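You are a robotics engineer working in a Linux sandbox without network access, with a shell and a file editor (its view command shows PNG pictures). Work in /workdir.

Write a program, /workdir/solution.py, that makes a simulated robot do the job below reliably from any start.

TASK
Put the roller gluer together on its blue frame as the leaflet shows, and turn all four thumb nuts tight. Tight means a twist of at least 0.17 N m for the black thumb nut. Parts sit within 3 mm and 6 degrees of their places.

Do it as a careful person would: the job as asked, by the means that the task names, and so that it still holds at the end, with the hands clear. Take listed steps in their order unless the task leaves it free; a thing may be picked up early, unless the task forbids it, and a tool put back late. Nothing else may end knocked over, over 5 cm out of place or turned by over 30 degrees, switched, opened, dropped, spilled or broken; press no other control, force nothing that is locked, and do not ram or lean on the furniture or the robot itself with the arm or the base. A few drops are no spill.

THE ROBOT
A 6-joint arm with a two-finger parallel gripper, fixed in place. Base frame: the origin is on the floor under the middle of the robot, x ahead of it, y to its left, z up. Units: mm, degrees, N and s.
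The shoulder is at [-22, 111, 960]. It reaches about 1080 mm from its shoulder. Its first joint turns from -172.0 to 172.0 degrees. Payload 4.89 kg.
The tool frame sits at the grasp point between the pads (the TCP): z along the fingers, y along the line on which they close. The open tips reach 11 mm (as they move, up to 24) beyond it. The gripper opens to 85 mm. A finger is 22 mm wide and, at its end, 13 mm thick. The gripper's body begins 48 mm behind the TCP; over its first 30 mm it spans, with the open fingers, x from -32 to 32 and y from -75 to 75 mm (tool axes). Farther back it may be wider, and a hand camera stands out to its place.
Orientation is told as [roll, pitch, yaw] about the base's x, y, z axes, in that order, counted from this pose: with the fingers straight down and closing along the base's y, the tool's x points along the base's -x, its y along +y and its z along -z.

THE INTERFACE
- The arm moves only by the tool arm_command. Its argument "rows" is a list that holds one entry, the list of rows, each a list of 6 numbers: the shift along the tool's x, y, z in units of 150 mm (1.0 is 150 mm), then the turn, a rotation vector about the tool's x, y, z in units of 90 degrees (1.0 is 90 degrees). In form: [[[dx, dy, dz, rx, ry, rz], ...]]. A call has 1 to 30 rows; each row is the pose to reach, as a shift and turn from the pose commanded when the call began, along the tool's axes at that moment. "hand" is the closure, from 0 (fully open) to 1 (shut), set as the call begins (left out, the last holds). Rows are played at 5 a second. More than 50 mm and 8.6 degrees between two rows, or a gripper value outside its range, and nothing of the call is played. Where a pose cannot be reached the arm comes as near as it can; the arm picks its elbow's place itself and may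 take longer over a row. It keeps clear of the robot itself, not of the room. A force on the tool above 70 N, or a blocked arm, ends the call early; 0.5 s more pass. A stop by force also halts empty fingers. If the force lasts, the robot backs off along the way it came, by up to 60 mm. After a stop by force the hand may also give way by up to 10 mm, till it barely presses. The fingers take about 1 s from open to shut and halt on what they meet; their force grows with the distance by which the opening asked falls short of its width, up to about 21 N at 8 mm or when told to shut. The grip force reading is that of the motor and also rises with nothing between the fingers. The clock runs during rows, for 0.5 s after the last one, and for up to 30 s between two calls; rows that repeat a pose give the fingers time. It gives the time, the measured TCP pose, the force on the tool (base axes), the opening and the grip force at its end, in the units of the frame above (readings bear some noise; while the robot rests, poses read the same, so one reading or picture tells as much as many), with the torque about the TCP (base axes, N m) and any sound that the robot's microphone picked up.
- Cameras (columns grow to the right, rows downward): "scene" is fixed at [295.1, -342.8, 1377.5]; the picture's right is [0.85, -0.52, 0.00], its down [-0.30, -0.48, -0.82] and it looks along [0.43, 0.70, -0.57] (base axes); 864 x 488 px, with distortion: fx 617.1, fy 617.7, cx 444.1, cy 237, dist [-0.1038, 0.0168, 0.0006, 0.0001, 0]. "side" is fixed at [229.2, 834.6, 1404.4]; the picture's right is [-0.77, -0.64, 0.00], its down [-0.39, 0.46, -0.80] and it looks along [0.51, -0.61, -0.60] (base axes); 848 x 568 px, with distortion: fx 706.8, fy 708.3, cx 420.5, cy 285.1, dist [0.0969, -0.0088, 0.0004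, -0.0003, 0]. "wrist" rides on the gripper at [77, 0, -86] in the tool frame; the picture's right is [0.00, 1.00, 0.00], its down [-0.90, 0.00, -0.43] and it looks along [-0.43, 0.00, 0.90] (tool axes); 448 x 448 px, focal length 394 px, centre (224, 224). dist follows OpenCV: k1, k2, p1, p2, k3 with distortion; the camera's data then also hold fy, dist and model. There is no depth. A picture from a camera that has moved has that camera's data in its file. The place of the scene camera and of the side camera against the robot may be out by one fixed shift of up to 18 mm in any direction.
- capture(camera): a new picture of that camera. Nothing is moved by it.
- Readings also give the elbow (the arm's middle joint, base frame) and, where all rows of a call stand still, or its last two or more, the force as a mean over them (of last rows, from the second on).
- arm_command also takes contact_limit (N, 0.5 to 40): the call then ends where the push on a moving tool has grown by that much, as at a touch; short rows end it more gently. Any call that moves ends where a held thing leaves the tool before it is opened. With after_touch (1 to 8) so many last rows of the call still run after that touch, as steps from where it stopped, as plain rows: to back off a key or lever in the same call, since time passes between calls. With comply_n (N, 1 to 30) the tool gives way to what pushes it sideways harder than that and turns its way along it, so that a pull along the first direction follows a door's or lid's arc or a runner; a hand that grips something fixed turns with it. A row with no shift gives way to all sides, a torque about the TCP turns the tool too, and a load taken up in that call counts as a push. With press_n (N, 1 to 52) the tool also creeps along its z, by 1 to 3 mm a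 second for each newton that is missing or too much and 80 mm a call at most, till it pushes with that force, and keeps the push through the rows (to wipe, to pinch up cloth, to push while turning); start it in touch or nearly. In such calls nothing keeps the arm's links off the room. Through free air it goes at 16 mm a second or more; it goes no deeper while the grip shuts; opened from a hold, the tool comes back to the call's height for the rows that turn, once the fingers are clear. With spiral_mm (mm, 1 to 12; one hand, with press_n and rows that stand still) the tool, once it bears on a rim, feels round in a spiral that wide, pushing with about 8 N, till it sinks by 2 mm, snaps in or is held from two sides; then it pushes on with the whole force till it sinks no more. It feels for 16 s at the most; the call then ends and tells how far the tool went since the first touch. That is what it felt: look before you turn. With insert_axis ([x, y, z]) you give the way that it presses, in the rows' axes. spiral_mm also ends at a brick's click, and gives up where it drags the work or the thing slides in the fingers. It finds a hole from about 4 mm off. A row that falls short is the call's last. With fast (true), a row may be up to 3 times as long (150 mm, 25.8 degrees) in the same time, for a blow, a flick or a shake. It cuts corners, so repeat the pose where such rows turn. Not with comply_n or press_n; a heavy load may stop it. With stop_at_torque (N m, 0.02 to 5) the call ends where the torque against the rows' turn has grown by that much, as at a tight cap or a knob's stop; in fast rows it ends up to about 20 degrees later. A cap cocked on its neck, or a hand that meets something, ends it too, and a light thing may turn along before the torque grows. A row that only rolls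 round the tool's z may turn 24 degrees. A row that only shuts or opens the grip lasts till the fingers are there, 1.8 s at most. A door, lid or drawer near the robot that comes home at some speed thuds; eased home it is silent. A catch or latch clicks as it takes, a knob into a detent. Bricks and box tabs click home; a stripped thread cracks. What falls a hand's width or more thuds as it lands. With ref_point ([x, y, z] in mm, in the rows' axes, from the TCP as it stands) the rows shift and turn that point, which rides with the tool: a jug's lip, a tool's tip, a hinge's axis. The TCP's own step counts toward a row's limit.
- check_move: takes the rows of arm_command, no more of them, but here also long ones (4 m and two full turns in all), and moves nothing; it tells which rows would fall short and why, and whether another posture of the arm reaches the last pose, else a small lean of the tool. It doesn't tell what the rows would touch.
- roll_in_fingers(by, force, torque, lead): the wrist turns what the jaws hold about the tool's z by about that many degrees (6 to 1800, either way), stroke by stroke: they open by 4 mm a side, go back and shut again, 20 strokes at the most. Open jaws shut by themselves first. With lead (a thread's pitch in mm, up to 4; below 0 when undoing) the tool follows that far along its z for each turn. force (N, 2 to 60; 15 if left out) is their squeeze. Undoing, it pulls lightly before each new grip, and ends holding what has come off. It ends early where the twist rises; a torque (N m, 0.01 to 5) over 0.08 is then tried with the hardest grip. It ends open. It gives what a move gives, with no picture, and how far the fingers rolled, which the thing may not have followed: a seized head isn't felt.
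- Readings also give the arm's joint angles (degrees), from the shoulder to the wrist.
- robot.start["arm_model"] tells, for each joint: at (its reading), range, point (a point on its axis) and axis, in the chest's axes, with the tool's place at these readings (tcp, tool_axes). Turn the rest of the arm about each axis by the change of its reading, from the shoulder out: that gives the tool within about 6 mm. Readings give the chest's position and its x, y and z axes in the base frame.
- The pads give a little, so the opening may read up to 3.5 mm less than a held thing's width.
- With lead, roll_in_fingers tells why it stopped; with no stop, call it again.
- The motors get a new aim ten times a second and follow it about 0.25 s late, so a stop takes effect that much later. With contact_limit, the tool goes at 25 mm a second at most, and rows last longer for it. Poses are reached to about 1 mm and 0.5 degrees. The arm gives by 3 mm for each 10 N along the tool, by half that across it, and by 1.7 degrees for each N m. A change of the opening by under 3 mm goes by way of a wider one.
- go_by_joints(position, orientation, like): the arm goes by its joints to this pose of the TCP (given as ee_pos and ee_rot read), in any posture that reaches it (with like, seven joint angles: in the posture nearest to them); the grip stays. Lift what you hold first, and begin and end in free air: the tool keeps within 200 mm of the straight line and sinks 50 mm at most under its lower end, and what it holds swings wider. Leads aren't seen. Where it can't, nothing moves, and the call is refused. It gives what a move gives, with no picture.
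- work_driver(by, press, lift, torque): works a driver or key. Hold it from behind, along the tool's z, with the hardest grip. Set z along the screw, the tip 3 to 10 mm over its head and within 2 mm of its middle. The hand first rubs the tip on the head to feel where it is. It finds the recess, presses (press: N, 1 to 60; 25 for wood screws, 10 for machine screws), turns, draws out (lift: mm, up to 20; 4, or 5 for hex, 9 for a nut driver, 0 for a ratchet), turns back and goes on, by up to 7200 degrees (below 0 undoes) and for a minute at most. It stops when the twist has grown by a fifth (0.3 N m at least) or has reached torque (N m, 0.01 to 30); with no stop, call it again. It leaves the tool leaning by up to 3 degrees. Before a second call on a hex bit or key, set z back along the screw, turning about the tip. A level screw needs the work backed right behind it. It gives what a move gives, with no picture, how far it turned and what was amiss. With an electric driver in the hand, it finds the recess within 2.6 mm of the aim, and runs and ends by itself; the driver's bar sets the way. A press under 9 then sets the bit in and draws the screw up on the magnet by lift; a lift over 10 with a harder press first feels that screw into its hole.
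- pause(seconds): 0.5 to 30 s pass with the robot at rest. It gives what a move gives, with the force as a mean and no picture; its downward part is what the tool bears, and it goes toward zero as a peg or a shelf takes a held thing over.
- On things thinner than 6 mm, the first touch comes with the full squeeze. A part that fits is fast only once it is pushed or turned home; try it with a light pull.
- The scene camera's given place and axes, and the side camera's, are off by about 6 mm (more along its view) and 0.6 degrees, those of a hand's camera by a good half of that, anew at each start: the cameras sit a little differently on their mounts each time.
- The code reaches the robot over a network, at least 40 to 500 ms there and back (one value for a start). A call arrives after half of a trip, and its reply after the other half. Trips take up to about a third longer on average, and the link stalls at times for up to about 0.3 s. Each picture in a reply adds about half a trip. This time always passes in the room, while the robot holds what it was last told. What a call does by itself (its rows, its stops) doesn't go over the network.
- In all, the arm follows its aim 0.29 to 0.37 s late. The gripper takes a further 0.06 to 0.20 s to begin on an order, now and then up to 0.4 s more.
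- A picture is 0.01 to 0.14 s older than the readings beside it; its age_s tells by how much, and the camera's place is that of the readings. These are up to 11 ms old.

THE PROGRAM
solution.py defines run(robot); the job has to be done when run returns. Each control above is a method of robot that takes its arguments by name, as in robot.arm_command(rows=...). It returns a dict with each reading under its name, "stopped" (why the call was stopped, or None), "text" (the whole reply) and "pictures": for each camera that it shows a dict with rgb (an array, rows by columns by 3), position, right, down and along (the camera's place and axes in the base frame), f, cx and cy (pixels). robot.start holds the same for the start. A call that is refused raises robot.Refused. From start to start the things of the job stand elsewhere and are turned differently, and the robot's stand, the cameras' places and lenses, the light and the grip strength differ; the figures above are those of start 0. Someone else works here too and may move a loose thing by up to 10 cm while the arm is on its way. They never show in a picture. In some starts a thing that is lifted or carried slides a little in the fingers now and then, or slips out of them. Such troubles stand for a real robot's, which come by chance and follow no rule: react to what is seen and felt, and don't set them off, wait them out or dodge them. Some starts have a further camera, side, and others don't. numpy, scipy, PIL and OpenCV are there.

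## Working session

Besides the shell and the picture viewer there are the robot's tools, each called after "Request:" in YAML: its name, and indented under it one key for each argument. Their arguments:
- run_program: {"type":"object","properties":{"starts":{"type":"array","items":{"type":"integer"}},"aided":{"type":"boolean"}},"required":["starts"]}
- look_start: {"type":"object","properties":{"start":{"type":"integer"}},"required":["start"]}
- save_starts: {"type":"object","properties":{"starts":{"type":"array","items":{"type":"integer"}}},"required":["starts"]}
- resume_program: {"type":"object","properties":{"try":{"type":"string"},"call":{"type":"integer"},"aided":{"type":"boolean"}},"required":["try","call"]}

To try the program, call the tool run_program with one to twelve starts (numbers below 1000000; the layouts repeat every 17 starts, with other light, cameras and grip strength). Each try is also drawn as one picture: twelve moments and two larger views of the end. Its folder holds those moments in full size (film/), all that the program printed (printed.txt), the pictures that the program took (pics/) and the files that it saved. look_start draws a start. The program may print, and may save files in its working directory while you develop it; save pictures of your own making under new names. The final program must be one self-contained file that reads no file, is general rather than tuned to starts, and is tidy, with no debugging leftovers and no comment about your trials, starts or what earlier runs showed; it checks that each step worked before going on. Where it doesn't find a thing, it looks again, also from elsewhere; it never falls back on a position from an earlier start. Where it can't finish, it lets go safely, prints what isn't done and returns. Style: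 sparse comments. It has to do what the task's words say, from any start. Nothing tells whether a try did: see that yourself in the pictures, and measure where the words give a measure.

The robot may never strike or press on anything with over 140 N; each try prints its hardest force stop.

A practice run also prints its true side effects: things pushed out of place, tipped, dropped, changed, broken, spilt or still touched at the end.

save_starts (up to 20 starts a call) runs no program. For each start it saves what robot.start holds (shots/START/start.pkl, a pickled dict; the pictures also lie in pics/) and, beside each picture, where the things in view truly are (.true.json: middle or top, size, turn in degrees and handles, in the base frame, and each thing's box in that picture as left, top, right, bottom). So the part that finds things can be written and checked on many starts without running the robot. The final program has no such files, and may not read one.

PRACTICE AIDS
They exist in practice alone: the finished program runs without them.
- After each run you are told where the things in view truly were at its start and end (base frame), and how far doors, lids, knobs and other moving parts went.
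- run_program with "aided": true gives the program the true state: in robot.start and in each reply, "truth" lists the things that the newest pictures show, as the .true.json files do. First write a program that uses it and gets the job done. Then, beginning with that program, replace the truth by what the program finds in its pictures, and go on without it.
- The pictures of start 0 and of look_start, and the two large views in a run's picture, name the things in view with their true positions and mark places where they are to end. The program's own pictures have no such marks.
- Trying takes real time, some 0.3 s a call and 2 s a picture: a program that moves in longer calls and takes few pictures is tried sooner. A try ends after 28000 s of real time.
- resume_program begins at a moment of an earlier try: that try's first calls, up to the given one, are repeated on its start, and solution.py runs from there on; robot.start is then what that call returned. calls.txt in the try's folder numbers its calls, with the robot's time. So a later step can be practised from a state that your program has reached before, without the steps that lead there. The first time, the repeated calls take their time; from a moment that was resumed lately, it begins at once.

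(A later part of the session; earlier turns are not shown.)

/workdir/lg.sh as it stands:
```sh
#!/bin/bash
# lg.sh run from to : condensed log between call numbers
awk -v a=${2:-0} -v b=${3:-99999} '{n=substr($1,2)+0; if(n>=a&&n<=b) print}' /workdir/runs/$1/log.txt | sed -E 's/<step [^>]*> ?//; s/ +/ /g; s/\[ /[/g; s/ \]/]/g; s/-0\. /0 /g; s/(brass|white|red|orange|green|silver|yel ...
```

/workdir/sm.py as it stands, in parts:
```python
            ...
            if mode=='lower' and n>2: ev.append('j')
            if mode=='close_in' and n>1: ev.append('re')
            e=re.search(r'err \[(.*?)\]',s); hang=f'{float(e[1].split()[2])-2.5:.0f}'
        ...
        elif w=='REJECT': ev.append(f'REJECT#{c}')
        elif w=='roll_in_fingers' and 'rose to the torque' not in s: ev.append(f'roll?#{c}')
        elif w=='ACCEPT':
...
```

Request:
run_program:
  starts: [63,40,42,45,47,48,41,39]
  aided: true

```text
start 63: the program ran to its end; ended at 1344 s after 429 calls; force stops 0; side effects: gluer nut on the floor; picture: runs/022_start63/film.png
truly, at the start (base frame, mm): brass lower bearing middle [831.0, 410.0, 750.0], turned 4.0 degrees; brass lower bearing middle [694.0, 455.0, 750.0], turned -16.0 degrees; white middle bearing middle [774.0, 494.0, 760.0], turned -142.0 degrees; white middle bearing middle [783.0, 628.0, 760.0], turned -146.0 degrees; red top bearing middle [692.0, 564.0, 750.0], turned -76.0 degrees; red top bearing middle [829.0, 568.0, 750.0], turned -156.0 degrees; orange glue pan middle [953.0, 580.0, 752.0], turned 17.0 degrees; brass glue roller middle [842.0, 300.0, 764.0], turned 92.0 degrees; green press roller middle [621.0, 281.0, 756.0], turned 85.0 degrees; silver bridge plate middle [922.0, 168.0, 753.0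], turned -5.0 degrees; yellow rubber buffer middle [813.0, 179.0, 745.0], turned 96.0 degrees; yellow rubber buffer middle [1011.0, 276.0, 745.0], turned 78.0 degrees; cream feed plate middle [936.0, 266.0, 745.0], turned -94.0 degrees; purple guide bar middle [969.0, 483.0, 747.0], turned -88.0 degrees; black thumb nut middle [740.0, 164.0, 748.0], turned -34.0 degrees; black thumb nut middle [696.0, 268.0, 748.0], turned 49.0 degrees
truly, at the end (base frame, mm): brass lower bearing middle [775.0, 303.0, 774.0], turned -90.0 degrees; brass lower bearing middle [775.0, 407.0, 774.0], turned -90.0 degrees; white middle bearing middle [774.0, 408.0, 805.0], turned -90.0 degrees; white middle bearing middle [775.0, 303.0, 805.0], turned -90.0 degrees; red top bearing middle [775.0, 408.0, 836.0], turned -90.0 degrees; red top bearing middle [775.0, 304.0, 836.0], turned -90.0 degrees; orange glue pan middle [775.0, 356.0, 764.0], turned -90.0 degrees; brass glue roller middle [775.0, 342.0, 785.0], turned -90.0 degrees; green press roller middle [774.0, 355.0, 825.0], turned 90.0 degrees; silver bridge plate middle [775.0, 356.0, 859.0], turned 90.0 degrees; yellow rubber buffer middle [795.0, 304.0, 859.0], turned 68.0 degrees; yellow rubber buffer middle [755.0, 408.0, 859.0], turned 84.0 degrees; cream feed plate middle [687.0, 345.0, 804.0], turned -90.0 degrees; purple guide bar middle [679.0, 330.0, 816.0], turned -90.0 degrees; black thumb nut middle [794.0, 303.0, 872.0], turned -140.0 degrees; black thumb nut middle [755.0, 407.0, 872.0], turned -173.0 degrees
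Stopped: no black thumb nut was found.
Not fitted: black thumb nut, black thumb nut
done 16 calls 429 1973s

start 40: the program ran to its end; ended at 1269 s after 286 calls; force stops 0; side effects: none; picture: runs/022_start40/film.png
truly, at the start (base frame, mm): brass lower bearing middle [884.0, 393.0, 750.0], turned -78.0 degrees; brass lower bearing middle [530.0, 286.0, 750.0], turned -36.0 degrees; white middle bearing middle [524.0, 353.0, 760.0], turned -30.0 degrees; white middle bearing middle [686.0, 20.0, 760.0], turned 17.0 degrees; red top bearing middle [617.0, 483.0, 750.0], turned 21.0 degrees; red top bearing middle [596.0, 361.0, 750.0], turned 178.0 degrees; orange glue pan middle [666.0, 342.0, 752.0], turned 24.0 degrees; brass glue roller middle [843.0, 147.0, 766.0], turned 22.0 degrees; green press roller middle [589.0, 69.0, 756.0], turned 86.0 degrees; silver bridge plate middle [787.0, -15.0, 753.0], turned -4.0 degrees; yellow rubber buffer middle [646.0, 49.0, 745.0], turned -4.0 degrees; yellow rubber buffer middle [915.0, 36.0, 745.0], turned -100.0 degrees; cream feed plate middle [815.0, 85.0, 745.0], turned -92.0 degrees; purple guide bar middle [911.0, 168.0, 747.0], turned 18.0 degrees; black thumb nut middle [726.0, 77.0, 748.0], turned -33.0 degrees; black thumb nut middle [634.0, -29.0, 748.0], turned -6.0 degrees
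truly, at the end (base frame, mm): brass lower bearing middle [675.0, 154.0, 774.0], turned -90.0 degrees; brass lower bearing middle [675.0, 257.0, 774.0], turned -90.0 degrees; white middle bearing middle [675.0, 257.0, 805.0], turned -90.0 degrees; white middle bearing middle [675.0, 153.0, 805.0], turned 90.0 degrees; red top bearing middle [675.0, 257.0, 836.0], turned 90.0 degrees; red top bearing middle [675.0, 153.0, 836.0], turned -90.0 degrees; orange glue pan middle [675.0, 206.0, 764.0], turned 90.0 degrees; brass glue roller middle [675.0, 191.0, 785.0], turned -90.0 degrees; green press roller middle [675.0, 204.0, 825.0], turned -90.0 degrees; silver bridge plate middle [676.0, 206.0, 859.0], turned 90.0 degrees; yellow rubber buffer middle [655.0, 257.0, 859.0], turned 75.0 degrees; yellow rubber buffer middle [695.0, 153.0, 859.0], turned -112.0 degrees; cream feed plate middle [588.0, 195.0, 804.0], turned -90.0 degrees; purple guide bar middle [580.0, 179.0, 816.0], turned 90.0 degrees; black thumb nut middle [694.0, 153.0, 872.0], turned 172.0 degrees; black thumb nut middle [607.0, 179.0, 831.0], turned -110.0 degrees
The gluer is together, and its four thumb nuts are tight.
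done 18 calls 286 1828s

start 42: the program ran to its end; ended at 1544 s after 333 calls; force stops 0; side effects: none; picture: runs/022_start42/film.png
truly, at the start (base frame, mm): brass lower bearing middle [521.0, 539.0, 750.0], turned -129.0 degrees; brass lower bearing middle [679.0, 484.0, 750.0], turned 140.0 degrees; white middle bearing middle [571.0, 486.0, 760.0], turned 92.0 degrees; white middle bearing middle [530.0, 383.0, 760.0], turned -108.0 degrees; red top bearing middle [707.0, 550.0, 750.0], turned 39.0 degrees; red top bearing middle [658.0, 403.0, 750.0], turned -49.0 degrees; orange glue pan middle [781.0, 550.0, 752.0], turned 113.0 degrees; brass glue roller middle [779.0, 205.0, 773.0], turned -178.0 degrees; green press roller middle [565.0, 147.0, 756.0], turned -14.0 degrees; silver bridge plate middle [818.0, 97.0, 753.0], turned -11.0 degrees; yellow rubber buffer middle [466.0, 217.0, 745.0], turned 53.0 degrees; yellow rubber buffer middle [472.0, 167.0, 745.0], turned 30.0 degrees; cream feed plate middle [756.0, 212.0, 745.0], turned -103.0 degrees; purple guide bar middle [838.0, 453.0, 747.0], turned -9.0 degrees; black thumb nut middle [563.0, 432.0, 748.0], turned 164.0 degrees; black thumb nut middle [562.0, 87.0, 748.0], turned 13.0 degrees
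truly, at the end (base frame, mm): brass lower bearing middle [625.0, 357.0, 774.0], turned -90.0 degrees; brass lower bearing middle [625.0, 253.0, 774.0], turned 90.0 degrees; white middle bearing middle [625.0, 253.0, 805.0], turned 90.0 degrees; white middle bearing middle [625.0, 357.0, 805.0], turned -90.0 degrees; red top bearing middle [625.0, 357.0, 836.0], turned 90.0 degrees; red top bearing middle [625.0, 253.0, 836.0], turned 90.0 degrees; orange glue pan middle [625.0, 305.0, 764.0], turned 92.0 degrees; brass glue roller middle [625.0, 290.0, 785.0], turned -90.0 degrees; green press roller middle [625.0, 305.0, 825.0], turned 90.0 degrees; silver bridge plate middle [626.0, 306.0, 859.0], turned 90.0 degrees; yellow rubber buffer middle [644.0, 253.0, 859.0], turned 71.0 degrees; yellow rubber buffer middle [605.0, 357.0, 859.0], turned 22.0 degrees; cream feed plate middle [538.0, 296.0, 804.0], turned -90.0 degrees; purple guide bar middle [530.0, 278.0, 816.0], turned 90.0 degrees; black thumb nut middle [502.0, 279.0, 831.0], turned 84.0 degrees; black thumb nut middle [557.0, 279.0, 831.0], turned -95.0 degrees
The gluer is together, and its four thumb nuts are tight.
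done 18 calls 333 2156s

start 45: the program ran to its end; ended at 1088 s after 330 calls; force stops 0; side effects: none; picture: runs/022_start45/film.png
truly, at the start (base frame, mm): brass lower bearing middle [814.0, -334.0, 750.0], turned 25.0 degrees; brass lower bearing middle [478.0, -242.0, 750.0], turned -34.0 degrees; white middle bearing middle [642.0, -624.0, 760.0], turned -59.0 degrees; white middle bearing middle [730.0, -281.0, 760.0], turned -60.0 degrees; red top bearing middle [610.0, -283.0, 750.0], turned -173.0 degrees; red top bearing middle [776.0, -411.0, 750.0], turned 129.0 degrees; orange glue pan middle [738.0, -540.0, 752.0], turned 21.0 degrees; brass glue roller middle [573.0, -530.0, 776.0], turned -178.0 degrees; green press roller middle [482.0, -418.0, 768.0], turned -58.0 degrees; silver bridge plate middle [343.0, -459.0, 753.0], turned -87.0 degrees; yellow rubber buffer middle [424.0, -273.0, 745.0], turned -77.0 degrees; yellow rubber buffer middle [365.0, -234.0, 745.0], turned 136.0 degrees; cream feed plate middle [444.0, -498.0, 745.0], turned 9.0 degrees; purple guide bar middle [688.0, -352.0, 747.0], turned -79.0 degrees; black thumb nut middle [540.0, -213.0, 748.0], turned 34.0 degrees; black thumb nut middle [464.0, -357.0, 748.0], turned -67.0 degrees
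truly, at the end (base frame, mm): brass lower bearing middle [607.0, -375.0, 774.0], turned 0.0 degrees; brass lower bearing middle [503.0, -375.0, 774.0], turned 0.0 degrees; white middle bearing middle [607.0, -375.0, 805.0], turned 0.0 degrees; white middle bearing middle [503.0, -375.0, 805.0], turned 0.0 degrees; red top bearing middle [610.0, -283.0, 750.0], turned -173.0 degrees; red top bearing middle [608.0, -375.0, 836.0], turned 0.0 degrees; orange glue pan middle [555.0, -375.0, 764.0], turned 0.0 degrees; brass glue roller middle [541.0, -375.0, 785.0], turned 180.0 degrees; green press roller middle [554.0, -375.0, 825.0], turned 0.0 degrees; silver bridge plate middle [343.0, -459.0, 753.0], turned -87.0 degrees; yellow rubber buffer middle [424.0, -273.0, 745.0], turned -77.0 degrees; yellow rubber buffer middle [365.0, -234.0, 745.0], turned 136.0 degrees; cream feed plate middle [444.0, -498.0, 745.0], turned 9.0 degrees; purple guide bar middle [688.0, -352.0, 747.0], turned -79.0 degrees; black thumb nut middle [540.0, -213.0, 748.0], turned 34.0 degrees; black thumb nut middle [464.0, -357.0, 748.0], turned -67.0 degrees
Stopped: the red top bearing would not go in.
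Not fitted: red top bearing, silver bridge plate, yellow rubber buffer, yellow rubber buffer, black thumb nut, black thumb nut, cream feed plate, purple guide bar, black thumb nut, black thumb nut
done 8 calls 330 1500s

start 47: the program ran to its end; ended at 872 s after 305 calls; force stops 0; side effects: none; picture: runs/022_start47/film.png
truly, at the start (base frame, mm): brass lower bearing middle [751.0, 478.0, 750.0], turned 55.0 degrees; brass lower bearing middle [571.0, 463.0, 750.0], turned 128.0 degrees; white middle bearing middle [562.0, 414.0, 760.0], turned 73.0 degrees; white middle bearing middle [693.0, 476.0, 760.0], turned -4.0 degrees; red top bearing middle [538.0, 604.0, 750.0], turned 1.0 degrees; red top bearing middle [834.0, 564.0, 750.0], turned 58.0 degrees; orange glue pan middle [911.0, 588.0, 752.0], turned -92.0 degrees; brass glue roller middle [903.0, 328.0, 764.0], turned -70.0 degrees; green press roller middle [747.0, 372.0, 761.0], turned 55.0 degrees; silver bridge plate middle [821.0, 153.0, 753.0], turned -14.0 degrees; yellow rubber buffer middle [592.0, 271.0, 745.0], turned -28.0 degrees; yellow rubber buffer middle [545.0, 162.0, 745.0], turned -38.0 degrees; cream feed plate middle [855.0, 251.0, 745.0], turned -81.0 degrees; purple guide bar middle [609.0, 574.0, 747.0], turned -164.0 degrees; black thumb nut middle [675.0, 222.0, 748.0], turned -2.0 degrees; black thumb nut middle [621.0, 198.0, 748.0], turned 170.0 degrees
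truly, at the end (base frame, mm): brass lower bearing middle [675.0, 303.0, 774.0], turned 90.0 degrees; brass lower bearing middle [675.0, 407.0, 774.0], turned 90.0 degrees; white middle bearing middle [675.0, 408.0, 805.0], turned 90.0 degrees; white middle bearing middle [675.0, 304.0, 805.0], turned 90.0 degrees; red top bearing middle [538.0, 604.0, 750.0], turned 1.0 degrees; red top bearing middle [834.0, 564.0, 750.0], turned 58.0 degrees; orange glue pan middle [675.0, 355.0, 764.0], turned 90.0 degrees; brass glue roller middle [675.0, 341.0, 785.0], turned -90.0 degrees; green press roller middle [747.0, 373.0, 761.0], turned 57.0 degrees; silver bridge plate middle [821.0, 153.0, 753.0], turned -14.0 degrees; yellow rubber buffer middle [592.0, 271.0, 745.0], turned -28.0 degrees; yellow rubber buffer middle [545.0, 162.0, 745.0], turned -38.0 degrees; cream feed plate middle [855.0, 251.0, 745.0], turned -81.0 degrees; purple guide bar middle [609.0, 574.0, 747.0], turned -164.0 degrees; black thumb nut middle [675.0, 222.0, 748.0], turned -2.0 degrees; black thumb nut middle [621.0, 198.0, 748.0], turned 170.0 degrees
Stopped: no green press roller was found.
Not fitted: green press roller, red top bearing, red top bearing, silver bridge plate, yellow rubber buffer, yellow rubber buffer, black thumb nut, black thumb nut, cream feed plate, purple guide bar, black thumb nut, black thumb nut
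done 6 calls 305 1288s

start 48: the program ran to its end; ended at 1414 s after 336 calls; force stops 0; side effects: none; picture: runs/022_start48/film.png
truly, at the start (base frame, mm): brass lower bearing middle [799.0, -145.0, 750.0], turned 80.0 degrees; brass lower bearing middle [809.0, 162.0, 750.0], turned -138.0 degrees; white middle bearing middle [572.0, -152.0, 760.0], turned -179.0 degrees; white middle bearing middle [759.0, -24.0, 760.0], turned -166.0 degrees; red top bearing middle [683.0, 188.0, 750.0], turned -171.0 degrees; red top bearing middle [677.0, -171.0, 750.0], turned 157.0 degrees; orange glue pan middle [852.0, -56.0, 752.0], turned -12.0 degrees; brass glue roller middle [527.0, 121.0, 764.0], turned -104.0 degrees; green press roller middle [870.0, 74.0, 756.0], turned 166.0 degrees; silver bridge plate middle [397.0, -54.0, 753.0], turned -100.0 degrees; yellow rubber buffer middle [480.0, 175.0, 745.0], turned -114.0 degrees; yellow rubber buffer middle [352.0, 178.0, 745.0], turned 175.0 degrees; cream feed plate middle [502.0, -70.0, 745.0], turned -171.0 degrees; purple guide bar middle [748.0, -129.0, 747.0], turned 10.0 degrees; black thumb nut middle [519.0, 239.0, 748.0], turned 17.0 degrees; black thumb nut middle [404.0, 127.0, 748.0], turned -157.0 degrees
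truly, at the end (base frame, mm): brass lower bearing middle [657.0, 75.0, 774.0], turned 0.0 degrees; brass lower bearing middle [553.0, 75.0, 774.0], turned 0.0 degrees; white middle bearing middle [553.0, 75.0, 805.0], turned 0.0 degrees; white middle bearing middle [657.0, 75.0, 805.0], turned 0.0 degrees; red top bearing middle [553.0, 75.0, 836.0], turned 0.0 degrees; red top bearing middle [658.0, 75.0, 836.0], turned -180.0 degrees; orange glue pan middle [605.0, 75.0, 764.0], turned 0.0 degrees; brass glue roller middle [592.0, 75.0, 785.0], turned -180.0 degrees; green press roller middle [604.0, 75.0, 825.0], turned 180.0 degrees; silver bridge plate middle [606.0, 75.0, 859.0], turned 0.0 degrees; yellow rubber buffer middle [553.0, 55.0, 859.0], turned -128.0 degrees; yellow rubber buffer middle [657.0, 94.0, 859.0], turned 179.0 degrees; cream feed plate middle [596.0, 162.0, 804.0], turned -180.0 degrees; purple guide bar middle [579.0, 170.0, 816.0], turned 0.0 degrees; black thumb nut middle [579.0, 143.0, 831.0], turned 177.0 degrees; black thumb nut middle [657.0, 95.0, 872.0], turned 60.0 degrees
The gluer is together, and its four thumb nuts are tight.
done 18 calls 336 1885s

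start 41: the program ran to its end; ended at 1419 s after 318 calls; force stops 0; side effects: none; picture: runs/022_start41/film.png
truly, at the start (base frame, mm): brass lower bearing middle [775.0, 429.0, 750.0], turned 155.0 degrees; brass lower bearing middle [726.0, 532.0, 750.0], turned -138.0 degrees; white middle bearing middle [961.0, 412.0, 760.0], turned 62.0 degrees; white middle bearing middle [698.0, 441.0, 760.0], turned 20.0 degrees; red top bearing middle [666.0, 500.0, 750.0], turned -160.0 degrees; red top bearing middle [600.0, 135.0, 750.0], turned -109.0 degrees; orange glue pan middle [932.0, 538.0, 752.0], turned 13.0 degrees; brass glue roller middle [888.0, 322.0, 776.0], turned -90.0 degrees; green press roller middle [774.0, 212.0, 756.0], turned 48.0 degrees; silver bridge plate middle [824.0, 89.0, 753.0], turned -6.0 degrees; yellow rubber buffer middle [641.0, 387.0, 745.0], turned 33.0 degrees; yellow rubber buffer middle [962.0, 121.0, 745.0], turned -156.0 degrees; cream feed plate middle [846.0, 180.0, 745.0], turned -95.0 degrees; purple guide bar middle [826.0, 529.0, 747.0], turned -65.0 degrees; black thumb nut middle [593.0, 365.0, 748.0], turned 21.0 degrees; black thumb nut middle [638.0, 227.0, 748.0], turned 138.0 degrees
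truly, at the end (base frame, mm): brass lower bearing middle [725.0, 253.0, 774.0], turned 89.0 degrees; brass lower bearing middle [725.0, 357.0, 774.0], turned -91.0 degrees; white middle bearing middle [725.0, 254.0, 805.0], turned 90.0 degrees; white middle bearing middle [725.0, 357.0, 805.0], turned 90.0 degrees; red top bearing middle [725.0, 253.0, 836.0], turned -90.0 degrees; red top bearing middle [725.0, 357.0, 836.0], turned -90.0 degrees; orange glue pan middle [725.0, 306.0, 764.0], turned 90.0 degrees; brass glue roller middle [725.0, 293.0, 785.0], turned -90.0 degrees; green press roller middle [725.0, 306.0, 825.0], turned 90.0 degrees; silver bridge plate middle [725.0, 306.0, 859.0], turned 90.0 degrees; yellow rubber buffer middle [744.0, 254.0, 859.0], turned 101.0 degrees; yellow rubber buffer middle [706.0, 357.0, 859.0], turned -126.0 degrees; cream feed plate middle [638.0, 296.0, 804.0], turned -90.0 degrees; purple guide bar middle [628.0, 280.0, 816.0], turned -90.0 degrees; black thumb nut middle [744.0, 253.0, 872.0], turned -177.0 degrees; black thumb nut middle [657.0, 279.0, 831.0], turned 159.0 degrees
The gluer is together, and its four thumb nuts are tight.
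done 18 calls 318 1949s

start 39: the program ran to its end; ended at 1415 s after 565 calls; force stops 4, the hardest at 88 N; side effects: none; picture: runs/022_start39/film.png
truly, at the start (base frame, mm): brass lower bearing middle [696.0, 376.0, 750.0], turned 154.0 degrees; brass lower bearing middle [659.0, 295.0, 750.0], turned 145.0 degrees; white middle bearing middle [875.0, 326.0, 760.0], turned 114.0 degrees; white middle bearing middle [599.0, 478.0, 760.0], turned -164.0 degrees; red top bearing middle [591.0, 331.0, 750.0], turned -92.0 degrees; red top bearing middle [772.0, 369.0, 750.0], turned -42.0 degrees; orange glue pan middle [932.0, 431.0, 752.0], turned -43.0 degrees; brass glue roller middle [950.0, 163.0, 764.0], turned 85.0 degrees; green press roller middle [643.0, 96.0, 756.0], turned 36.0 degrees; silver bridge plate middle [873.0, -18.0, 753.0], turned 4.0 degrees; yellow rubber buffer middle [571.0, -6.0, 745.0], turned -178.0 degrees; yellow rubber buffer middle [610.0, 21.0, 745.0], turned -17.0 degrees; cream feed plate middle [837.0, 85.0, 745.0], turned 177.0 degrees; purple guide bar middle [849.0, 409.0, 747.0], turned 10.0 degrees; black thumb nut middle [604.0, 273.0, 748.0], turned -55.0 degrees; black thumb nut middle [738.0, 36.0, 748.0], turned -41.0 degrees
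truly, at the end (base frame, mm): brass lower bearing middle [725.0, 257.0, 774.0], turned 91.0 degrees; brass lower bearing middle [725.0, 153.0, 774.0], turned -90.0 degrees; white middle bearing middle [725.0, 153.0, 805.0], turned 90.0 degrees; white middle bearing middle [725.0, 257.0, 805.0], turned -89.0 degrees; red top bearing middle [725.0, 153.0, 836.0], turned -90.0 degrees; red top bearing middle [725.0, 257.0, 836.0], turned -89.0 degrees; orange glue pan middle [725.0, 204.0, 764.0], turned 90.0 degrees; brass glue roller middle [725.0, 191.0, 785.0], turned -90.0 degrees; green press roller middle [725.0, 204.0, 825.0], turned 90.0 degrees; silver bridge plate middle [725.0, 206.0, 859.0], turned 90.0 degrees; yellow rubber buffer middle [745.0, 154.0, 859.0], turned 151.0 degrees; yellow rubber buffer middle [706.0, 258.0, 859.0], turned -26.0 degrees; cream feed plate middle [837.0, 85.0, 745.0], turned 177.0 degrees; purple guide bar middle [849.0, 409.0, 747.0], turned 10.0 degrees; black thumb nut middle [640.0, 86.0, 748.0], turned -105.0 degrees; black thumb nut middle [745.0, 153.0, 877.0], turned -59.0 degrees
Stopped: the black thumb nut would not go in.
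Not fitted: black thumb nut, black thumb nut, cream feed plate, purple guide bar, black thumb nut, black thumb nut
done 12 calls 565 2127s
```

```bash
cd /workdir && sed -i "s/elif w=='roll_in_fingers' and 'rose to the torque' not in s: ev.append(f'roll?#{c}')/elif w=='roll_in_fingers' and 'rose to the torque' not in s and 'rolled: 1050' not in s: ev.append(f'roll?#{c}')/; s/if mode=='close_in' and n>1: ev.append('re')/if mode=='close_in' and n>2: ev.append('re')/; s/\[:1500\]/[:1100]/" sm.py && python sm.py '022*'; grep -v '\[\]' /tmp/t15.txt; wc -l /tmp/t15.txt
```

```text
022_start39 | 9:hang@5 j j j j j j j lowerX#137 hang@5 j j j j j j j lowerX#149 hang@9 | 11:hang@11 j | start_threadX#207 lowerX#207 SLIP#209 recover#209 lose(nut)#211 v foundT blind lay_down#242 recover#252 lay_down#277 lose(nut)#283 takeX#283 v v v v v v v v v v v v v v v v foundT blind blind blind blind blind blind blind blind lay_down#347 recover#360 slid(3,0d) lay_down#385 start_threadX#405 lowerX#405 SLIP#407 recover#407 lose(nut)#409 v v v v v foundT blind blind blind blind blind blind blind blind lay_down#449 recover#464 lay_down#489 recover#502 recover#504 lose(nut)#506 v v v v v v v v v v v v v v v v v v v v v lay_down#560 END done 12 2127s
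022_start40 | 7:off1.8 | 8:SLIP#114 recover#114 lose(bearing)#116 v found | 9:slid(3,0d) | 13:roll?#196 | END done 18 1828s
022_start41 | 1:lay_down#25 | 4:hang@3 REJECT#81 REJECT#81 | 6:hang@59 j j j j j | 9:takeX#154 v lose(bearing)#157 found re | 16:spiral hang@19 | END done 18 1949s
022_start42 | 1:v v v v v v MISSING spiral hang@6 | 4:v v v v v found v v v v v v v v v v v v lose(plate)#109 found v found | 7:takeX#152 v lose(roller)#155 found | 14:roll?#263 | END done 18 2156s
022_start45 | 4:set_aside(roller)#58 lay_down#63 lose(roller)#70 takeX#70 v found | 5:hang@16 j | 6:REJECT#112 REJECT#112 slid(2,5d) | takeX#155 v takeX#161 v takeX#167 v takeX#173 v takeX#179 v takeX#185 v takeX#191 v takeX#197 v takeX#203 v takeX#209 v takeX#215 v takeX#221 v takeX#227 v takeX#233 v takeX#239 v takeX#245 v takeX#251 v takeX#257 v takeX#263 v takeX#269 v takeX#275 v takeX#281 v takeX#287 v takeX#293 v takeX#299 v takeX#305 v takeX#311 v takeX#317 v takeX#323 v takeX#329 END done 8 1500s
022_start47 | 1:v v v v v v MISSING slid(1,3d) spiral lowerX#47 slid(2,6d) REJECT#58 REJECT#58 REJECT#71 REJECT#71 hang@3 REJECT#89 REJECT#89 spiral hang@5 j j j j j j j j REJECT#115 REJECT#115 REJECT#132 REJECT#132 slid(1,2d) spiral lowerX#146 slid(1,7d) slid(2,8d) spiral hang@5 j j j j j j j j lowerX#166 spiral hang@4 j j j j j j j j lowerX#180 slid(2,0d) lay_down#183 | v v v v v v v v v v v v v v v v v v END done 6 1288s
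022_start48 | 2:takeX#39 v lose(bearing)#42 found REJECT#54 REJECT#54 set_aside(bearing)#54 lay_down#63 hang@53 j j | 7:recover#145 lose(roller)#147 v found | 15:slid(3,0d) | END done 18 1885s
022_start63 | 1:lay_down#34 set_aside(roller)#38 lay_down#44 | 3:hang@80 j j j | 6:lay_down#125 | 9:lay_down#172 | 11:spiral hang@15 | start_threadX#302 lowerX#302 SLIP#304 recover#304 lose(nut)#306 v v v v v v v v v foundT SLIP#338 recover#338 lose(nut)#340 v lose(nut)#344 v v v v v v v v v v v v v v v v v v v v v v v v v v v found v lose(nut)#407 v v v v v v v v v v END done 16 1973s
0 12 ['lower bearing d1059 [-75. 252.] NONE']
1 12 ['rubber buffer d1043 [-93. 226.] NONE']
2 12 ['middle bearing d1084 [-138.  250.] NONE']
4 12 ['glue roller d1064 [-132.  230.] NONE']
10 12 ['guide bar d1067 [-102.  248.] NONE']
14 12 ['lower bearing d1084 [-193.  220.] NONE']
15 12 ['guide bar d1076 [-143.  239.] NONE', 'top bearing d1082 [-239.  189.] NONE']
45 /tmp/t15.txt
```

```bash
cd /workdir && ./lg.sh 022_start63 290 345 250 | grep -v -E "close_in|view"; echo; ./lg.sh 022_start39 194 256 250 | grep -v -E "close_in|view"
```

```text
[291 1521s] follow [66] guide bar True (0.91 0.99 0.99 sh0.9) d [-0.39 -0.1 -0.35] [1. 0.1 -0.5]
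[291 1521s] ACCEPT 16 guide bar [-0.39 -0.22 -0.23]
[291 1522s] take <thumb nut [138.6 -43.9 8.]> <plan c1 w24/36 G[0. 0. 21.] t0> .
[293 1528s] follow [67] thumb nut True (0.87 0.93 0.99 sh1.0) d [-0.19 -0.03 -0.] [0. 0 -0.]
[294 1531s] play True to [138.37 -43.9 29.24] err [0.69 -0.38 0.23] 0.35 f [-0.3 -0.5 -0.6]
[298 1543s] held 68 True (0.57 0.90 0.99 sh1.0) (0.58 0.89 0.99 sh1.0) (0.55 0.90 0.99 sh1.0) (0.53 0.90 0.99 sh1.0) d [0.5 0.23 0.] [0 0. -0.] w 22.9 frame [0.73 0.26 -0.01] 247 312
[298 1543s] lower . 0
[299 1546s] play False to [26.65 -67.92 109.97] err [-0.37 -0.31 7.57] 0.25 f [-0.1 -0.2 1.2]
[299 1546s] start_thread 
[300 1548s] play True to [26.28 -68.23 117.54] err [0 0.1 0.] 0.10 f [1.2 -4.6 4.8]
[301 1554s] play True to [25.7 -68.01 117.54] err [0.28 -0.02 -0.4] 0.18 f [2.8 -3.4 2.6]
[302 1557s] play True to [25.98 -68.03 122.14] err [0 0.1 -5.] 0.10 f [-1.7 -1.6 -4.8]
[302 1557s] = start_thread False
[302 1557s] = lower False
[302 1557s] at [0.03 -0.01 4.67] shift [0.36 0.21 -0.]
[304 1561s] arm_command {} -> stopped in row 8: the held thing left the tool; the commanded pose is now the measuone
[304 1561s] play False to [26.29 -68.13 122.97] err [-1.02 4.08 21.37] 114.00 f [-1. -1. -0.]
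[304 1561s] !! insert Upset 
[304 1561s] recover
[306 1564s] lose <thumb nut [26.2 -64.1 122.]>
[307 1565s] seek
[329 1632s] found True <thumb nut [44.4 -65.5 35.8]> up[-0.98 0. 0.2]
[329 1636s] take <thumb nut [-141.4 -132.5 8.]> <plan c1 w24/36 G[0. 0. 21.] t0> .
[331 1652s] follow [78] thumb nut True (0.90 0.99 0.99 sh1.0) d [0.47 -0.02 -0.] [0 0. -0.]
[332 1656s] play True to [-140.91 -132.5 29.24] err [0.02 0.17 0.25] 0.09 f [-0.8 0.6 0.3]
[336 1674s] held 79 True (0.47 0.91 0.99 sh1.0) (0.46 0.95 0.99 sh1.0) (0.46 0.92 0.99 sh1.0) (0.48 0.92 0.99 sh1.0) d [0.16 0.36 0.01] [0 0. -0.] w 23.1 frame [0.4 -0.18 0.04] 266 312
[338 1680s] arm_command {} -> stopped in row 5: the held thing left the tool; the commanded pose is now the measuone
[338 1680s] play False to [26.19 -67.8 123.3] err [9.9 -0.15 20.16] 0.88 f [0.1 -1.3 2.7]
[338 1680s] !! insert Upset 
[338 1680s] recover
[340 1683s] arm_command {'hand': 0.5905882352941176} ->  heard: thud
[340 1683s] lose <thumb nut [36.6 -68.1 121.8]>
[341 1685s] arm_command {} -> heard: thud
[341 1685s] seek
[344 1690s] follow [80] thumb nut False (0.13 0.23 0.95 sh0.9) (0.00 0.00 0.00 sh0.0) d [0. 0. 0.] [0. 0. 0.]
[344 1690s] lose <thumb nut [44.4 -65.5 35.8]>

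[196 841s] follow [48] rubber buffer True (0.76 0.99 0.89 sh0.9) d [-0.12 0.38 -1.82] [0.3 0.1 0.]
[196 841s] ACCEPT 12 rubber buffer [0.47 0.06 -0.16]
[196 843s] take <thumb nut [199.6 -36.3 8.]> <plan c0 w24/36 G[0. 0. 21.] t0> .
[198 849s] follow [49] thumb nut True (0.89 0.96 0.99 sh1.0) d [-0.38 0.44 0.] [0. 0. 0.]
[199 852s] play True to [199.27 -35.89 29.24] err [-0.27 -0.05 0.16] 0.23 f [-0.2 0.7 -0.6]
[203 862s] held 50 True (0.70 0.94 0.96 sh1.0) (0.69 0.91 0.97 sh1.0) (0.69 0.94 0.97 sh1.0) d [0.77 -0.05 0.] [0. 0. 0.] w 23.2 frame [0.14 -0.22 0.01] 217 250
[203 862s] lower . 0
[204 865s] play False to [52.05 20.01 151.91] err [-0.12 -0.33 7.31] 0.22 f [-0.7 -0.3 0.8]
[204 865s] start_thread 
[205 867s] play True to [51.93 19.68 159.21] err [0. -0.1 -0.] 0.30 f [-0.5 -0.8 6.3]
[206 875s] play True to [52.1 19.47 159.21] err [-0.17 -0.29 -0.5] 0.44 f [-0.4 -1.7 4.4]
[207 878s] play True to [51.93 19.18 163.71] err [0 0.1 -5.] 0.25 f [-1. -3. -5.4]
[207 878s] = start_thread False
[207 878s] = lower False
[207 878s] at [-0.44 0.47 4.3] shift [0.07 -0.2 0.]
[209 882s] arm_command {} -> stopped in row 4: the held thing left the tool; the commanded pose is now the measuone
[209 882s] play False to [51.98 20.21 165.41] err [0.98 1.74 19.81] 138.34 f [-0.7 0.1 0.6]
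[209 882s] !! insert Upset 
[209 882s] recover
[211 887s] lose <thumb nut [52.1 22.5 163.3]>
[212 888s] seek
[214 898s] found True <thumb nut [54. 54.1 11.4]> up[-1. 0. -0.]
[214 902s] take <thumb nut [-68.4 -121.4 8.]> <plan c0 w24/36 G[0. 0. 21.] t0> .
[216 910s] follow [52] thumb nut True (0.92 0.91 0.99 sh1.0) d [0.1 0.05 0.] [0. 0. 0.]
[217 914s] play True to [-68.28 -121.33 29.24] err [-0.19 0.11 -0.55] 0.25 f [-0.5 0.8 0.7]
[221 928s] held 53 False (0.26 0.56 0.89 sh1.0) (0.42 0.54 0.71 sh1.0) d [0. 0. 0.] [0. 0. 0.] w 22.8 frame [0.02 0.02 0.01] 220 255
[224 937s] held 54 True (0.34 0.84 0.89 sh1.0) (0.33 0.33 0.80 sh1.0) (0.35 0.60 0.95 sh1.0) (0.34 0.60 0.95 sh1.0) d [0.52 0.13 -0.] [0 0. -0.] w 22.8 frame [-0.02 0.1 -0.] 221 258
[227 948s] held 55 True (0.35 0.83 0.97 sh1.0) (0.38 0.48 0.70 sh1.0) (0.36 0.74 0.99 sh1.0) (0.36 0.68 0.95 sh1.0) d [-0.49 -0.04 0.] [0 0. -0.] w 22.8 frame [0.06 -0.33 0.01] 220 261
[230 957s] held 56 True (0.36 0.90 0.96 sh1.0) (0.34 0.84 0.97 sh1.0) (0.36 0.86 0.94 sh1.0) (0.36 0.77 0.97 sh1.0) d [-0.13 -0.04 -0.] [0. 0. -0.] w 22.8 frame [0.05 0.07 0.] 236 268
[233 966s] held 57 True (0.36 0.88 0.90 sh1.0) (0.34 0.64 0.92 sh1.0) (0.36 0.77 0.93 sh1.0) (0.38 0.73 0.92 sh1.0) d [0.09 -0.09 -0.] [0. 0. -0.] w 22.8 frame [0.01 -0.06 0.01] 223 261
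[236 975s] held 58 True (0.33 0.86 0.92 sh1.0) (0.34 0.81 0.93 sh1.0) (0.35 0.75 0.95 sh1.0) (0.35 0.76 0.95 sh1.0) d [-0.06 0.08 -0.] [0. 0. -0.] w 22.8 frame [-0.05 -0.03 0.01] 219 263
[239 984s] held 59 True (0.37 0.86 0.92 sh1.0) (0.37 0.50 0.67 sh1.0) (0.39 0.81 0.91 sh1.0) (0.36 0.77 0.92 sh1.0) d [-0.01 0.05 -0.] [0. 0. -0.] w 22.8 frame [0 0.13 0.01] 229 260
[242 992s] held 60 True (0.38 0.88 0.90 sh1.0) (0.38 0.50 0.70 sh1.0) (0.37 0.81 0.92 sh1.0) (0.35 0.73 0.92 sh1.0) d [0.04 0.03 -0.] [0 0. -0.] w 22.8 frame [0.13 0.2 0.] 224 262
[242 993s] lay_down
[244 1010s] play False to [120.05 -67.96 19.78] err [0.05 -0.9 4.87] 0.13 f [-0.9 0 0.9]
[245 1014s] take <thumb nut [169.2 13.2 8.]> <plan c0 w24/36 G[0. 0. 21.] t0> .
[248 1022s] follow [61] thumb nut True (0.84 0.99 0.96 sh1.0) d [-0.54 0.21 -0.] [0 0 -0.]
[249 1026s] play True to [168.7 13.38 29.24] err [-1.01 -0.33 0.25] 0.17 f [0.3 0.8 -0.1]
[252 1035s] arm_command {} -> stops so far: 1, the hardest at 81 N | stopped in row 8: the force on the tool passed its limit at 81 N (the readings are from after the stop); the commanded pose is now the measuone
[252 1035s] play False to [51.94 19.63 165.39] err [33.09 -0.15 -1.11] 5.46 f [5.2 1.2 -0.2]
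[252 1035s] !! insert Upset 
[252 1035s] recover
[256 1046s] held 62 True (0.34 0.92 0.91 sh1.0) (0.43 0.68 0.72 sh1.0) (0.34 0.90 0.93 sh1.0) (0.36 0.90 0.91 sh1.0) d [-0.19 -0.02 0.] [0 0. -0.] w 22.6 frame [-0.03 0.11 -0.] 239 263
```

```bash
cd /workdir && for r in runs/02[12]*; do grep -A4 "^\[[0-9]* [0-9]*s\] start_thread" $r/log.txt | grep -E "play" | sed -E 's/ +/ /g; s/\[ /[/g' | awk -v r=$r '{printf "%s", (NR%3==1? "\n" substr(r,6) " " : " | "); $2="";$3="";print $0}' ORS="" | sed -E 's/to \[[^]]*\]//g' | cut -c1-220; done
```

```text
021_start34 [220   True  err [-0. -0.1 -0.1] 0.22 f [-0.8 3.3 5.7] | [221   True  err [0.35 0.03 -0.2 ] 0.27 f [1. 1.2 4.7] | [222   False  err [0.1 -0. -5. ] 0.10 f [0.4 0.6 -0.4]
021_start34 [240   True  err [-0. -0.1 -0. ] 0.25 f [-2.2 -3.7 7.1] | [241   True  err [0.51 0.32 -0.6 ] 0.46 f [-3.3 -3. 1.9] | [242   False  err [-0.1 0. -5. ] 0.14 f [-1. -0.6 0.1]
021_start34 [284   True  err [0.1 -0. -0.1] 0.10 f [-1. -3.6 7.3] | [285   True  err [0.25 0.29 -0.5 ] 0.37 f [0.4 -0.1 3.1] | [286   False  err [0. -0. -4.9] 0.00 f [0.1 -0.5 -0.7]
021_start34 [304   True  err [0. 0. 0.] 0.14 f [-1.5 -4.1 7.3] | [305   True  err [0.09 0.06 -0.5 ] 0.15 f [-3.4 -3.9 6.3] | [306   False  err [0. 0. -5.] 0.10 f [0.8 -1.2 -1.1]

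021_start36 [206   True  err [0. 0. 0.] 0.10 f [-1.4 -4.3 5.7] | [207   True  err [0.55 0.03 -0.6 ] 0.37 f [0.1 -0.4 2.9] | [208   False  err [0. 0.1 -5. ] 0.10 f [1.2 0.4 -0.6]
021_start36 [227   True  err [0. 0. 0.] 0.10 f [2.5 -3.4 4.9] | [228   True  err [0.2 0.16 -0.4 ] 0.35 f [2.2 -2.2 2.3] | [229   False  err [-0.1 0. -5. ] 0.10 f [0.7 -0.1 -1.2]
021_start36 [271   True  err [0. 0.1 0. ] 0.20 f [-1.1 -3.9 5.3] | [272   True  err [0.24 0.07 -0.59] 0.31 f [-0.5 -1.9 3.3] | [273   False  err [0. 0. -5.] 0.10 f [1. -1. -1.4]
021_start36 [292   True  err [-0.1 0. -0.1] 0.20 f [0.8 -1.5 5.1] | [293   True  err [0.24 0.41 -0.29] 0.37 f [0.9 3.7 3. ] | [294   False  err [0. 0. -5.] 0.00 f [0.4 1. 0. ]

021_start38 [191   True  err [0. 0. 0.] 0.10 f [-2.2 -3.1 3.4] | [192   True  err [0. 0.22 -0.5 ] 0.30 f [-2.1 -2.3 3.8] | [193   False  err [0.1 -0. -5. ] 0.10 f [-0.8 0.2 -0.8]
021_start38 [212   True  err [0. 0. 0.] 0.00 f [-2. -3.6 4.4] | [213   True  err [-0.38 0.48 -0.5 ] 0.11 f [-2.8 -0.7 4.2] | [214   False  err [0. 0. -5.] 0.10 f [0.4 0.2 -0.3]
021_start38 [256   True  err [0. 0. 0.] 0.10 f [-2.5 -3.9 2.8] | [257   True  err [-0.05 0.46 -0.4 ] 0.44 f [-5.1 -3.1 4.7] | [258   False  err [0. 0. -5.] 0.10 f [0.3 0.3 -1.4]
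021_start38 [276   True  err [0. 0. 0.] 0.14 f [-2.4 -2.5 7.4] | [277   True  err [-0.18 0.6 -0.5 ] 0.33 f [-3.6 -1.2 4.7] | [278   False  err [0. 0.1 -4.9] 0.10 f [-0.2 -0.8 -1.4]

022_start39 [205   True  err [0. -0.1 -0. ] 0.30 f [-0.5 -0.8 6.3] | [206   True  err [-0.17 -0.29 -0.5 ] 0.44 f [-0.4 -1.7 4.4] | [207   True  err [-0. 0.1 -5. ] 0.25 f [-1. -3. -5.4]
022_start39 [403   True  err [-0.1 -0.1 -0. ] 0.14 f [-1.9 1.1 6. ] | [404   True  err [-0.23 -0.19 -0.21] 0.49 f [-1.5 -0.3 4.3] | [405   True  err [-0. 0.1 -5. ] 0.28 f [-3. 1.1 -5.1]

022_start40 [189   True  err [-0. -0. -0.1] 0.10 f [0.1 -1. 5.9] | [190   True  err [0.32 0.14 -0.7 ] 0.36 f [-0.4 -1.7 4.4] | [191   False  err [0. 0. -5.] 0.10 f [0.6 -1. -0.6]
022_start40 [210   True  err [-0. -0.1 0. ] 0.10 f [-3.2 0.2 7.1] | [211   True  err [0.76 -0.18 -0.5 ] 0.39 f [-1.3 -3.9 3.9] | [212   False  err [0. 0. -5.] 0.17 f [0.5 0.2 -0.5]
022_start40 [254   True  err [0. 0. 0.] 0.10 f [-0.7 -1.8 6.9] | [255   True  err [0.16 -0.03 -0.3 ] 0.50 f [-0.9 -0.3 4.7] | [256   False  err [0. 0.1 -5. ] 0.20 f [0.5 -0.3 -0.5]
022_start40 [274   True  err [0.1 0.1 -0. ] 0.10 f [-0.8 -3.2 5.5] | [275   True  err [0.43 -0.13 -0.1 ] 0.27 f [-0.4 -4.7 2.8] | [276   False  err [0. 0. -5.] 0.10 f [-0.3 -1.7 -0.5]

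022_start41 [217   True  err [-0. 0. -0.1] 0.10 f [2.6 -0.6 6.4] | [218   True  err [-0.05 0.57 -0.4 ] 0.22 f [2.7 -1.1 4.7] | [219   False  err [0. 0. -5.] 0.00 f [0.1 0.3 0.4]
022_start41 [237   True  err [-0. 0. -0.1] 0.14 f [0.6 -1.7 6.1] | [238   True  err [-0.12 0.36 -0.6 ] 0.38 f [-1. 1.7 3.1] | [239   False  err [0.1 -0. -5. ] 0.22 f [-0.4 -0.7 -1.9]
022_start41 [286   True  err [0. 0. 0.] 0.14 f [-2.7 -2.1 4.6] | [287   True  err [0.56 0.13 -0.61] 0.26 f [-0.8 -1.9 2.5] | [288   False  err [-0.1 0. -5.1] 0.24 f [-0. 0.3 -0.2]
022_start41 [306   True  err [0. 0. 0.] 0.00 f [0.1 -1.9 6.7] | [307   True  err [0.17 0.08 -0.4 ] 0.21 f [1.1 -4.3 5.9] | [308   False  err [0. 0. -5.] 0.10 f [-0.1 -0.7 -0.4]

022_start42 [236   True  err [0.1 -0. 0. ] 0.10 f [-3.9 -1.4 4.5] | [237   True  err [0.71 0.06 -0.4 ] 0.31 f [-1.6 -0.3 2.4] | [238   False  err [0. 0. -5.] 0.00 f [-0.7 0.5 -0. ]
022_start42 [256   True  err [0. 0. 0.] 0.14 f [-0.2 -0.5 3.6] | [257   True  err [0.21 -0.41 -0.5 ] 0.31 f [0.9 -1.1 3.2] | [258   False  err [0. 0. -5.] 0.14 f [-1.1 -0.6 -1.7]
022_start42 [301   True  err [0. 0. 0.] 0.22 f [-1. -3.1 5.3] | [302   True  err [0.69 -0.01 -0.7 ] 0.32 f [-0.2 -1.2 3.3] | [303   False  err [-0.1 0. -5. ] 0.14 f [0.2 -0.6 -0.4]
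022_start42 [321   True  err [0. 0. 0.] 0.14 f [-1.7 -2.7 5.1] | [322   True  err [0.57 -0.48 -0.2 ] 0.16 f [2.1 -1.9 3.3] | [323   False  err [-0.1 0. -5. ] 0.14 f [1.7 -0.9 -0.8]

022_start48 [236   True  err [0. 0. 0.] 0.00 f [1.1 -0.2 4.8] | [237   True  err [-0.21 -0.4 -0.4 ] 0.42 f [2. -4.3 3.4] | [238   False  err [0.1 -0.1 -5. ] 0.24 f [-0.3 -0.3 -0.4]
022_start48 [256   True  err [0. 0. 0.] 0.00 f [2.4 0.2 7.2] | [257   True  err [-0.19 -0.37 -0.5 ] 0.30 f [-0.3 0. 3. ] | [258   False  err [0. 0. -5.] 0.10 f [0.7 0.3 -1.3]
022_start48 [304   True  err [-0.1 0.1 -0. ] 0.28 f [3.7 -0.3 5.2] | [305   True  err [-0.21 -0.44 -0.3 ] 0.21 f [-0. -4.1 2.1] | [306   False  err [0. 0. -4.9] 0.10 f [-1. -0.6 -0.5]
022_start48 [324   True  err [0. 0. 0.] 0.14 f [1. 0.3 4.3] | [325   True  err [-0.48 -0.07 -0.5 ] 0.15 f [0.1 -0.1 3. ] | [326   False  err [0.1 -0. -4.9] 0.10 f [-0.3 0. 0. ]

022_start63 [236   True  err [0. 0. 0.] 0.00 f [0.7 -1.5 5.5] | [237   True  err [0.37 0.27 -0.4 ] 0.32 f [1.4 1.6 3.1] | [238   False  err [0. 0. -5.] 0.00 f [0. -1. -0.8]
022_start63 [256   True  err [-0. 0.1 -0.1] 0.00 f [-1.6 -3. 5.8] | [257   True  err [0.64 0.02 -0.4 ] 0.15 f [-2.5 -1.4 5.1] | [258   False  err [0. 0. -5.] 0.14 f [1. -0.8 -2. ]
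022_start63 [300   True  err [-0. 0.1 0. ] 0.10 f [1.2 -4.6 4.8] | [301   True  err [0.28 -0.02 -0.4 ] 0.18 f [2.8 -3.4 2.6] | [302   True  err [-0. 0.1 -5. ] 0.10 f [-1.7 -1.6 -4.8]
```

```bash
cd /workdir && ./lg.sh 022_start40 108 120 200 | grep -v close_in; ./lg.sh 022_start48 138 152 200 | grep -v close_in; echo; ./lg.sh 022_start48 36 66 200 | grep -v close_in; echo;  ./lg.sh 022_start45 150 168 200
```

```text
[108 541s] follow [31] press roller True (0.49 0.79 0.98 sh1.0) (0.51 0.81 0.98 sh1.0) d [2.68 0.16 0.72] [0. -0.9 0.1]
[108 541s] ACCEPT 7 press roller [1.84 0.18 -0.93]
[108 544s] take <top bearing [-277.9 -57.6 10.5]> <plan c9 w19/32 G[0. 0. 24.] t0> .
[110 552s] follow [32] top bearing True (0.89 1.00 0.47 sh1.0) d [0.15 -0.01 -0.] [0 0 0.3]
[111 554s] play True to [-277.74 -57.62 34.46] err [-0.58 0.33 0.09] 0.30 f [-0.8 -0.2 -0.2]
[114 562s] arm_command {} -> stopped in row 10: the held thing left the tool; the commanded pose is now the measuone
[114 562s] play False to [-51.96 -0.43 147.64] err [-45.51 -12.41 -0.17] 13.75 f [-1.1 0.5 -1.4]
[114 562s] !! insert Upset 
[114 562s] recover
[116 564s] lose <top bearing [-99.8 -13.3 122.5]>
[117 565s] seek
[120 570s] view 33 [-100. -13. 0.] missing ['top bearing']
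[120 570s] found False <top bearing [-200.8 -37.6 10.5]> up[0. 0. 1.]
[120 571s] take <top bearing [-200.8 -37.6 10.5]> <plan c5 w19/32 G[0. 0. 24.] t0> .
[140 630s] follow [36] middle bearing True (0.48 1.00 0.93 sh0.8) (0.49 0.98 0.92 sh0.8) d [0.33 -0.08 0.53] [0.3 0.3 0.]
[140 630s] ACCEPT 6 middle bearing [0.33 0.05 0.01]
[140 635s] take <press roller [-264.7 1.4 15.9]> <plan c4 w32/45 G[0. 0. 13.] t0> .
[142 641s] follow [37] press roller True (0.88 0.96 0.82 sh1.0) d [-0.68 -0.12 -1.13] [0.2 0.9 0.]
[143 644s] play True to [-265.21 1.25 27.37] err [-0.5 -0.89 0.52] 0.25 f [0.4 0.1 0.4]
[145 647s] !! insert Upset 
[145 647s] recover
[147 650s] lose <press roller [-266.1 1.6 66.4]>
[148 652s] seek
[151 656s] view 38 [-266. 2. 0.] missing ['press roller']
[151 656s] found False <press roller [-274.5 -2.1 15.9]> up[0. 0. 1.]
[151 657s] take <press roller [-274.5 -2.1 15.9]> <plan c4 w32/45 G[0. 0. 13.] t0> .

[36 301s] follow [14] lower bearing True (0.63 0.97 0.63 sh1.0) d [-0.3 -0.1 0.] [0 0 -0.]
[37 305s] play True to [-203.79 -87.23 34.46] err [0.13 0.74 0.18] 0.30 f [0.7 -0.3 -0.6]
[39 308s] = take False
[39 308s] seek
[42 313s] view 15 [-204. -87. 0.] missing []
[42 314s] follow [15] lower bearing False (-0.00 0.00 0.99 sh1.0) (0.00 0.00 0.99 sh1.0) d [0. 0. 0.] [0. 0. 0.]
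[42 314s] lose <lower bearing [-203.8 -87.2 10.5]>
[42 314s] found False <lower bearing [-126.9 -44.3 10.5]> up[0 0. 1.]
[42 318s] take <lower bearing [-126.9 -44.3 10.5]> <plan c6 w19/32 G[0. 0. 24.] t0> .
[44 323s] follow [16] lower bearing True (0.68 0.99 0.67 sh1.0) d [-0.07 -0.1 0.] [0. 0. 0.1]
[45 326s] play True to [-126.99 -44.4 34.46] err [-0.52 -0.17 -0.27] 0.18 f [0.4 -0.1 -0.4]
[49 338s] held 17 True (0.89 0.90 0.94 sh1.0) (0.88 0.90 0.95 sh1.0) (0.88 0.87 0.94 sh1.0) d [0.17 -0.12 -0.] [0 0 0.] w 18.9 frame [-0.17 -0.38 0.03] 428 563
[49 338s] lower . 24.999484836727135
[50 346s] play True to [-52.79 0.07 83.29] err [0.42 -0.69 -0.22] 0.35 f [0 -0.2 -1.7]
[50 346s] at [-0.32 -0.65 24.78] shift [-0.15 -0.28 0.]
[54 352s] follow [18] lower bearing True (0.50 0.93 0.99 sh0.8) (0.53 0.94 0.98 sh0.8) d [-1.04 -0.11 -4.01] [-2.3 0.5 -0.4]
[54 352s] REJECT 1 lower bearing [-0.57 -0.53 -2.11]
[54 352s] REJECT 1 lower bearing [-0.57 -0.53 -2.11]
[54 363s] set_aside <lower bearing [-52.6 -0.5 32.4]>
[54 367s] take <lower bearing [-52.6 -0.5 32.4]> <plan c18 w19/32 G[0. 9. 30.] t10>
[58 378s] follow [19] lower bearing True (0.31 0.97 0.99 sh0.3) (0.40 0.99 0.97 sh0.3) d [0.19 1.45 4.66] [0.8 0.4 -0.7]
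[61 382s] follow [20] lower bearing True (0.32 0.95 0.98 sh0.3) (0.36 0.97 0.98 sh0.3) d [0.01 -0.64 -0.59] [0.7 -1.6 -0.1]
[62 384s] play True to [-52.49 10.02 66.42] err [1. 0.04 0.05] 0.25 f [0.3 -0.7 0.]
[63 386s] lay_down
[66 405s] play False to [-118.62 -45.63 32.72] err [-0.42 0.25 11.26] 0.59 f [-0.2 -0.7 0.7]

[152 717s] follow [41] top bearing True (0.80 0.99 0.80 sh0.8) d [-0.27 0.16 -0.72] [0.2 -1.9 0.]
[152 717s] ACCEPT 8 top bearing [-0.27 -0.15 -0.08]
[152 722s] take <top bearing [-54.7 -91.5 10.5]> <plan c18 w19/32 G[0. 0. 32.] t0> .
[154 728s] follow [42] top bearing True (0.78 1.00 0.43 sh1.0) d [-0.04 0.49 0.] [0 0 0.1]
[154 728s] close_in .
[155 731s] play False to [-54.79 -90.97 42.46] err [-0.69 0.37 6.16] 0.11 f [-0.4 -0.8 0.7]
[155 731s] = close_in False
[155 731s] = take False
[155 731s] seek
[158 738s] view 43 [-55. -91. 0.] missing []
[158 744s] take <top bearing [-54.8 -91. 10.5]> <plan c20 w19/32 G[0. -4. 32.] t0> .
[160 752s] follow [44] top bearing True (0.74 1.00 0.39 sh1.0) d [-0.11 0.09 0.] [0 0. -0.]
[160 752s] close_in .
[161 756s] play False to [-54.43 -94.86 42.46] err [-0.04 -0.05 6.14] 0.23 f [-0.4 1.2 0.7]
[161 756s] = close_in False
[161 756s] = take False
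[161 756s] seek
[164 762s] view 45 [-55. -91. 0.] missing []
[164 766s] take <top bearing [-54.9 -90.9 10.5]> <plan c20 w19/32 G[0. 4. 32.] t0> .
[166 772s] follow [46] top bearing True (0.82 0.99 0.52 sh1.0) d [-0.11 -0.5 -0.] [0. 0 0.1]
[166 772s] close_in .
[167 776s] play False to [-55.47 -87.41 42.46] err [-0.2 0.41 6.05] 0.25 f [-0.1 0.1 -0.1]
[167 776s] = close_in False
[167 776s] = take False
[167 776s] seek
```

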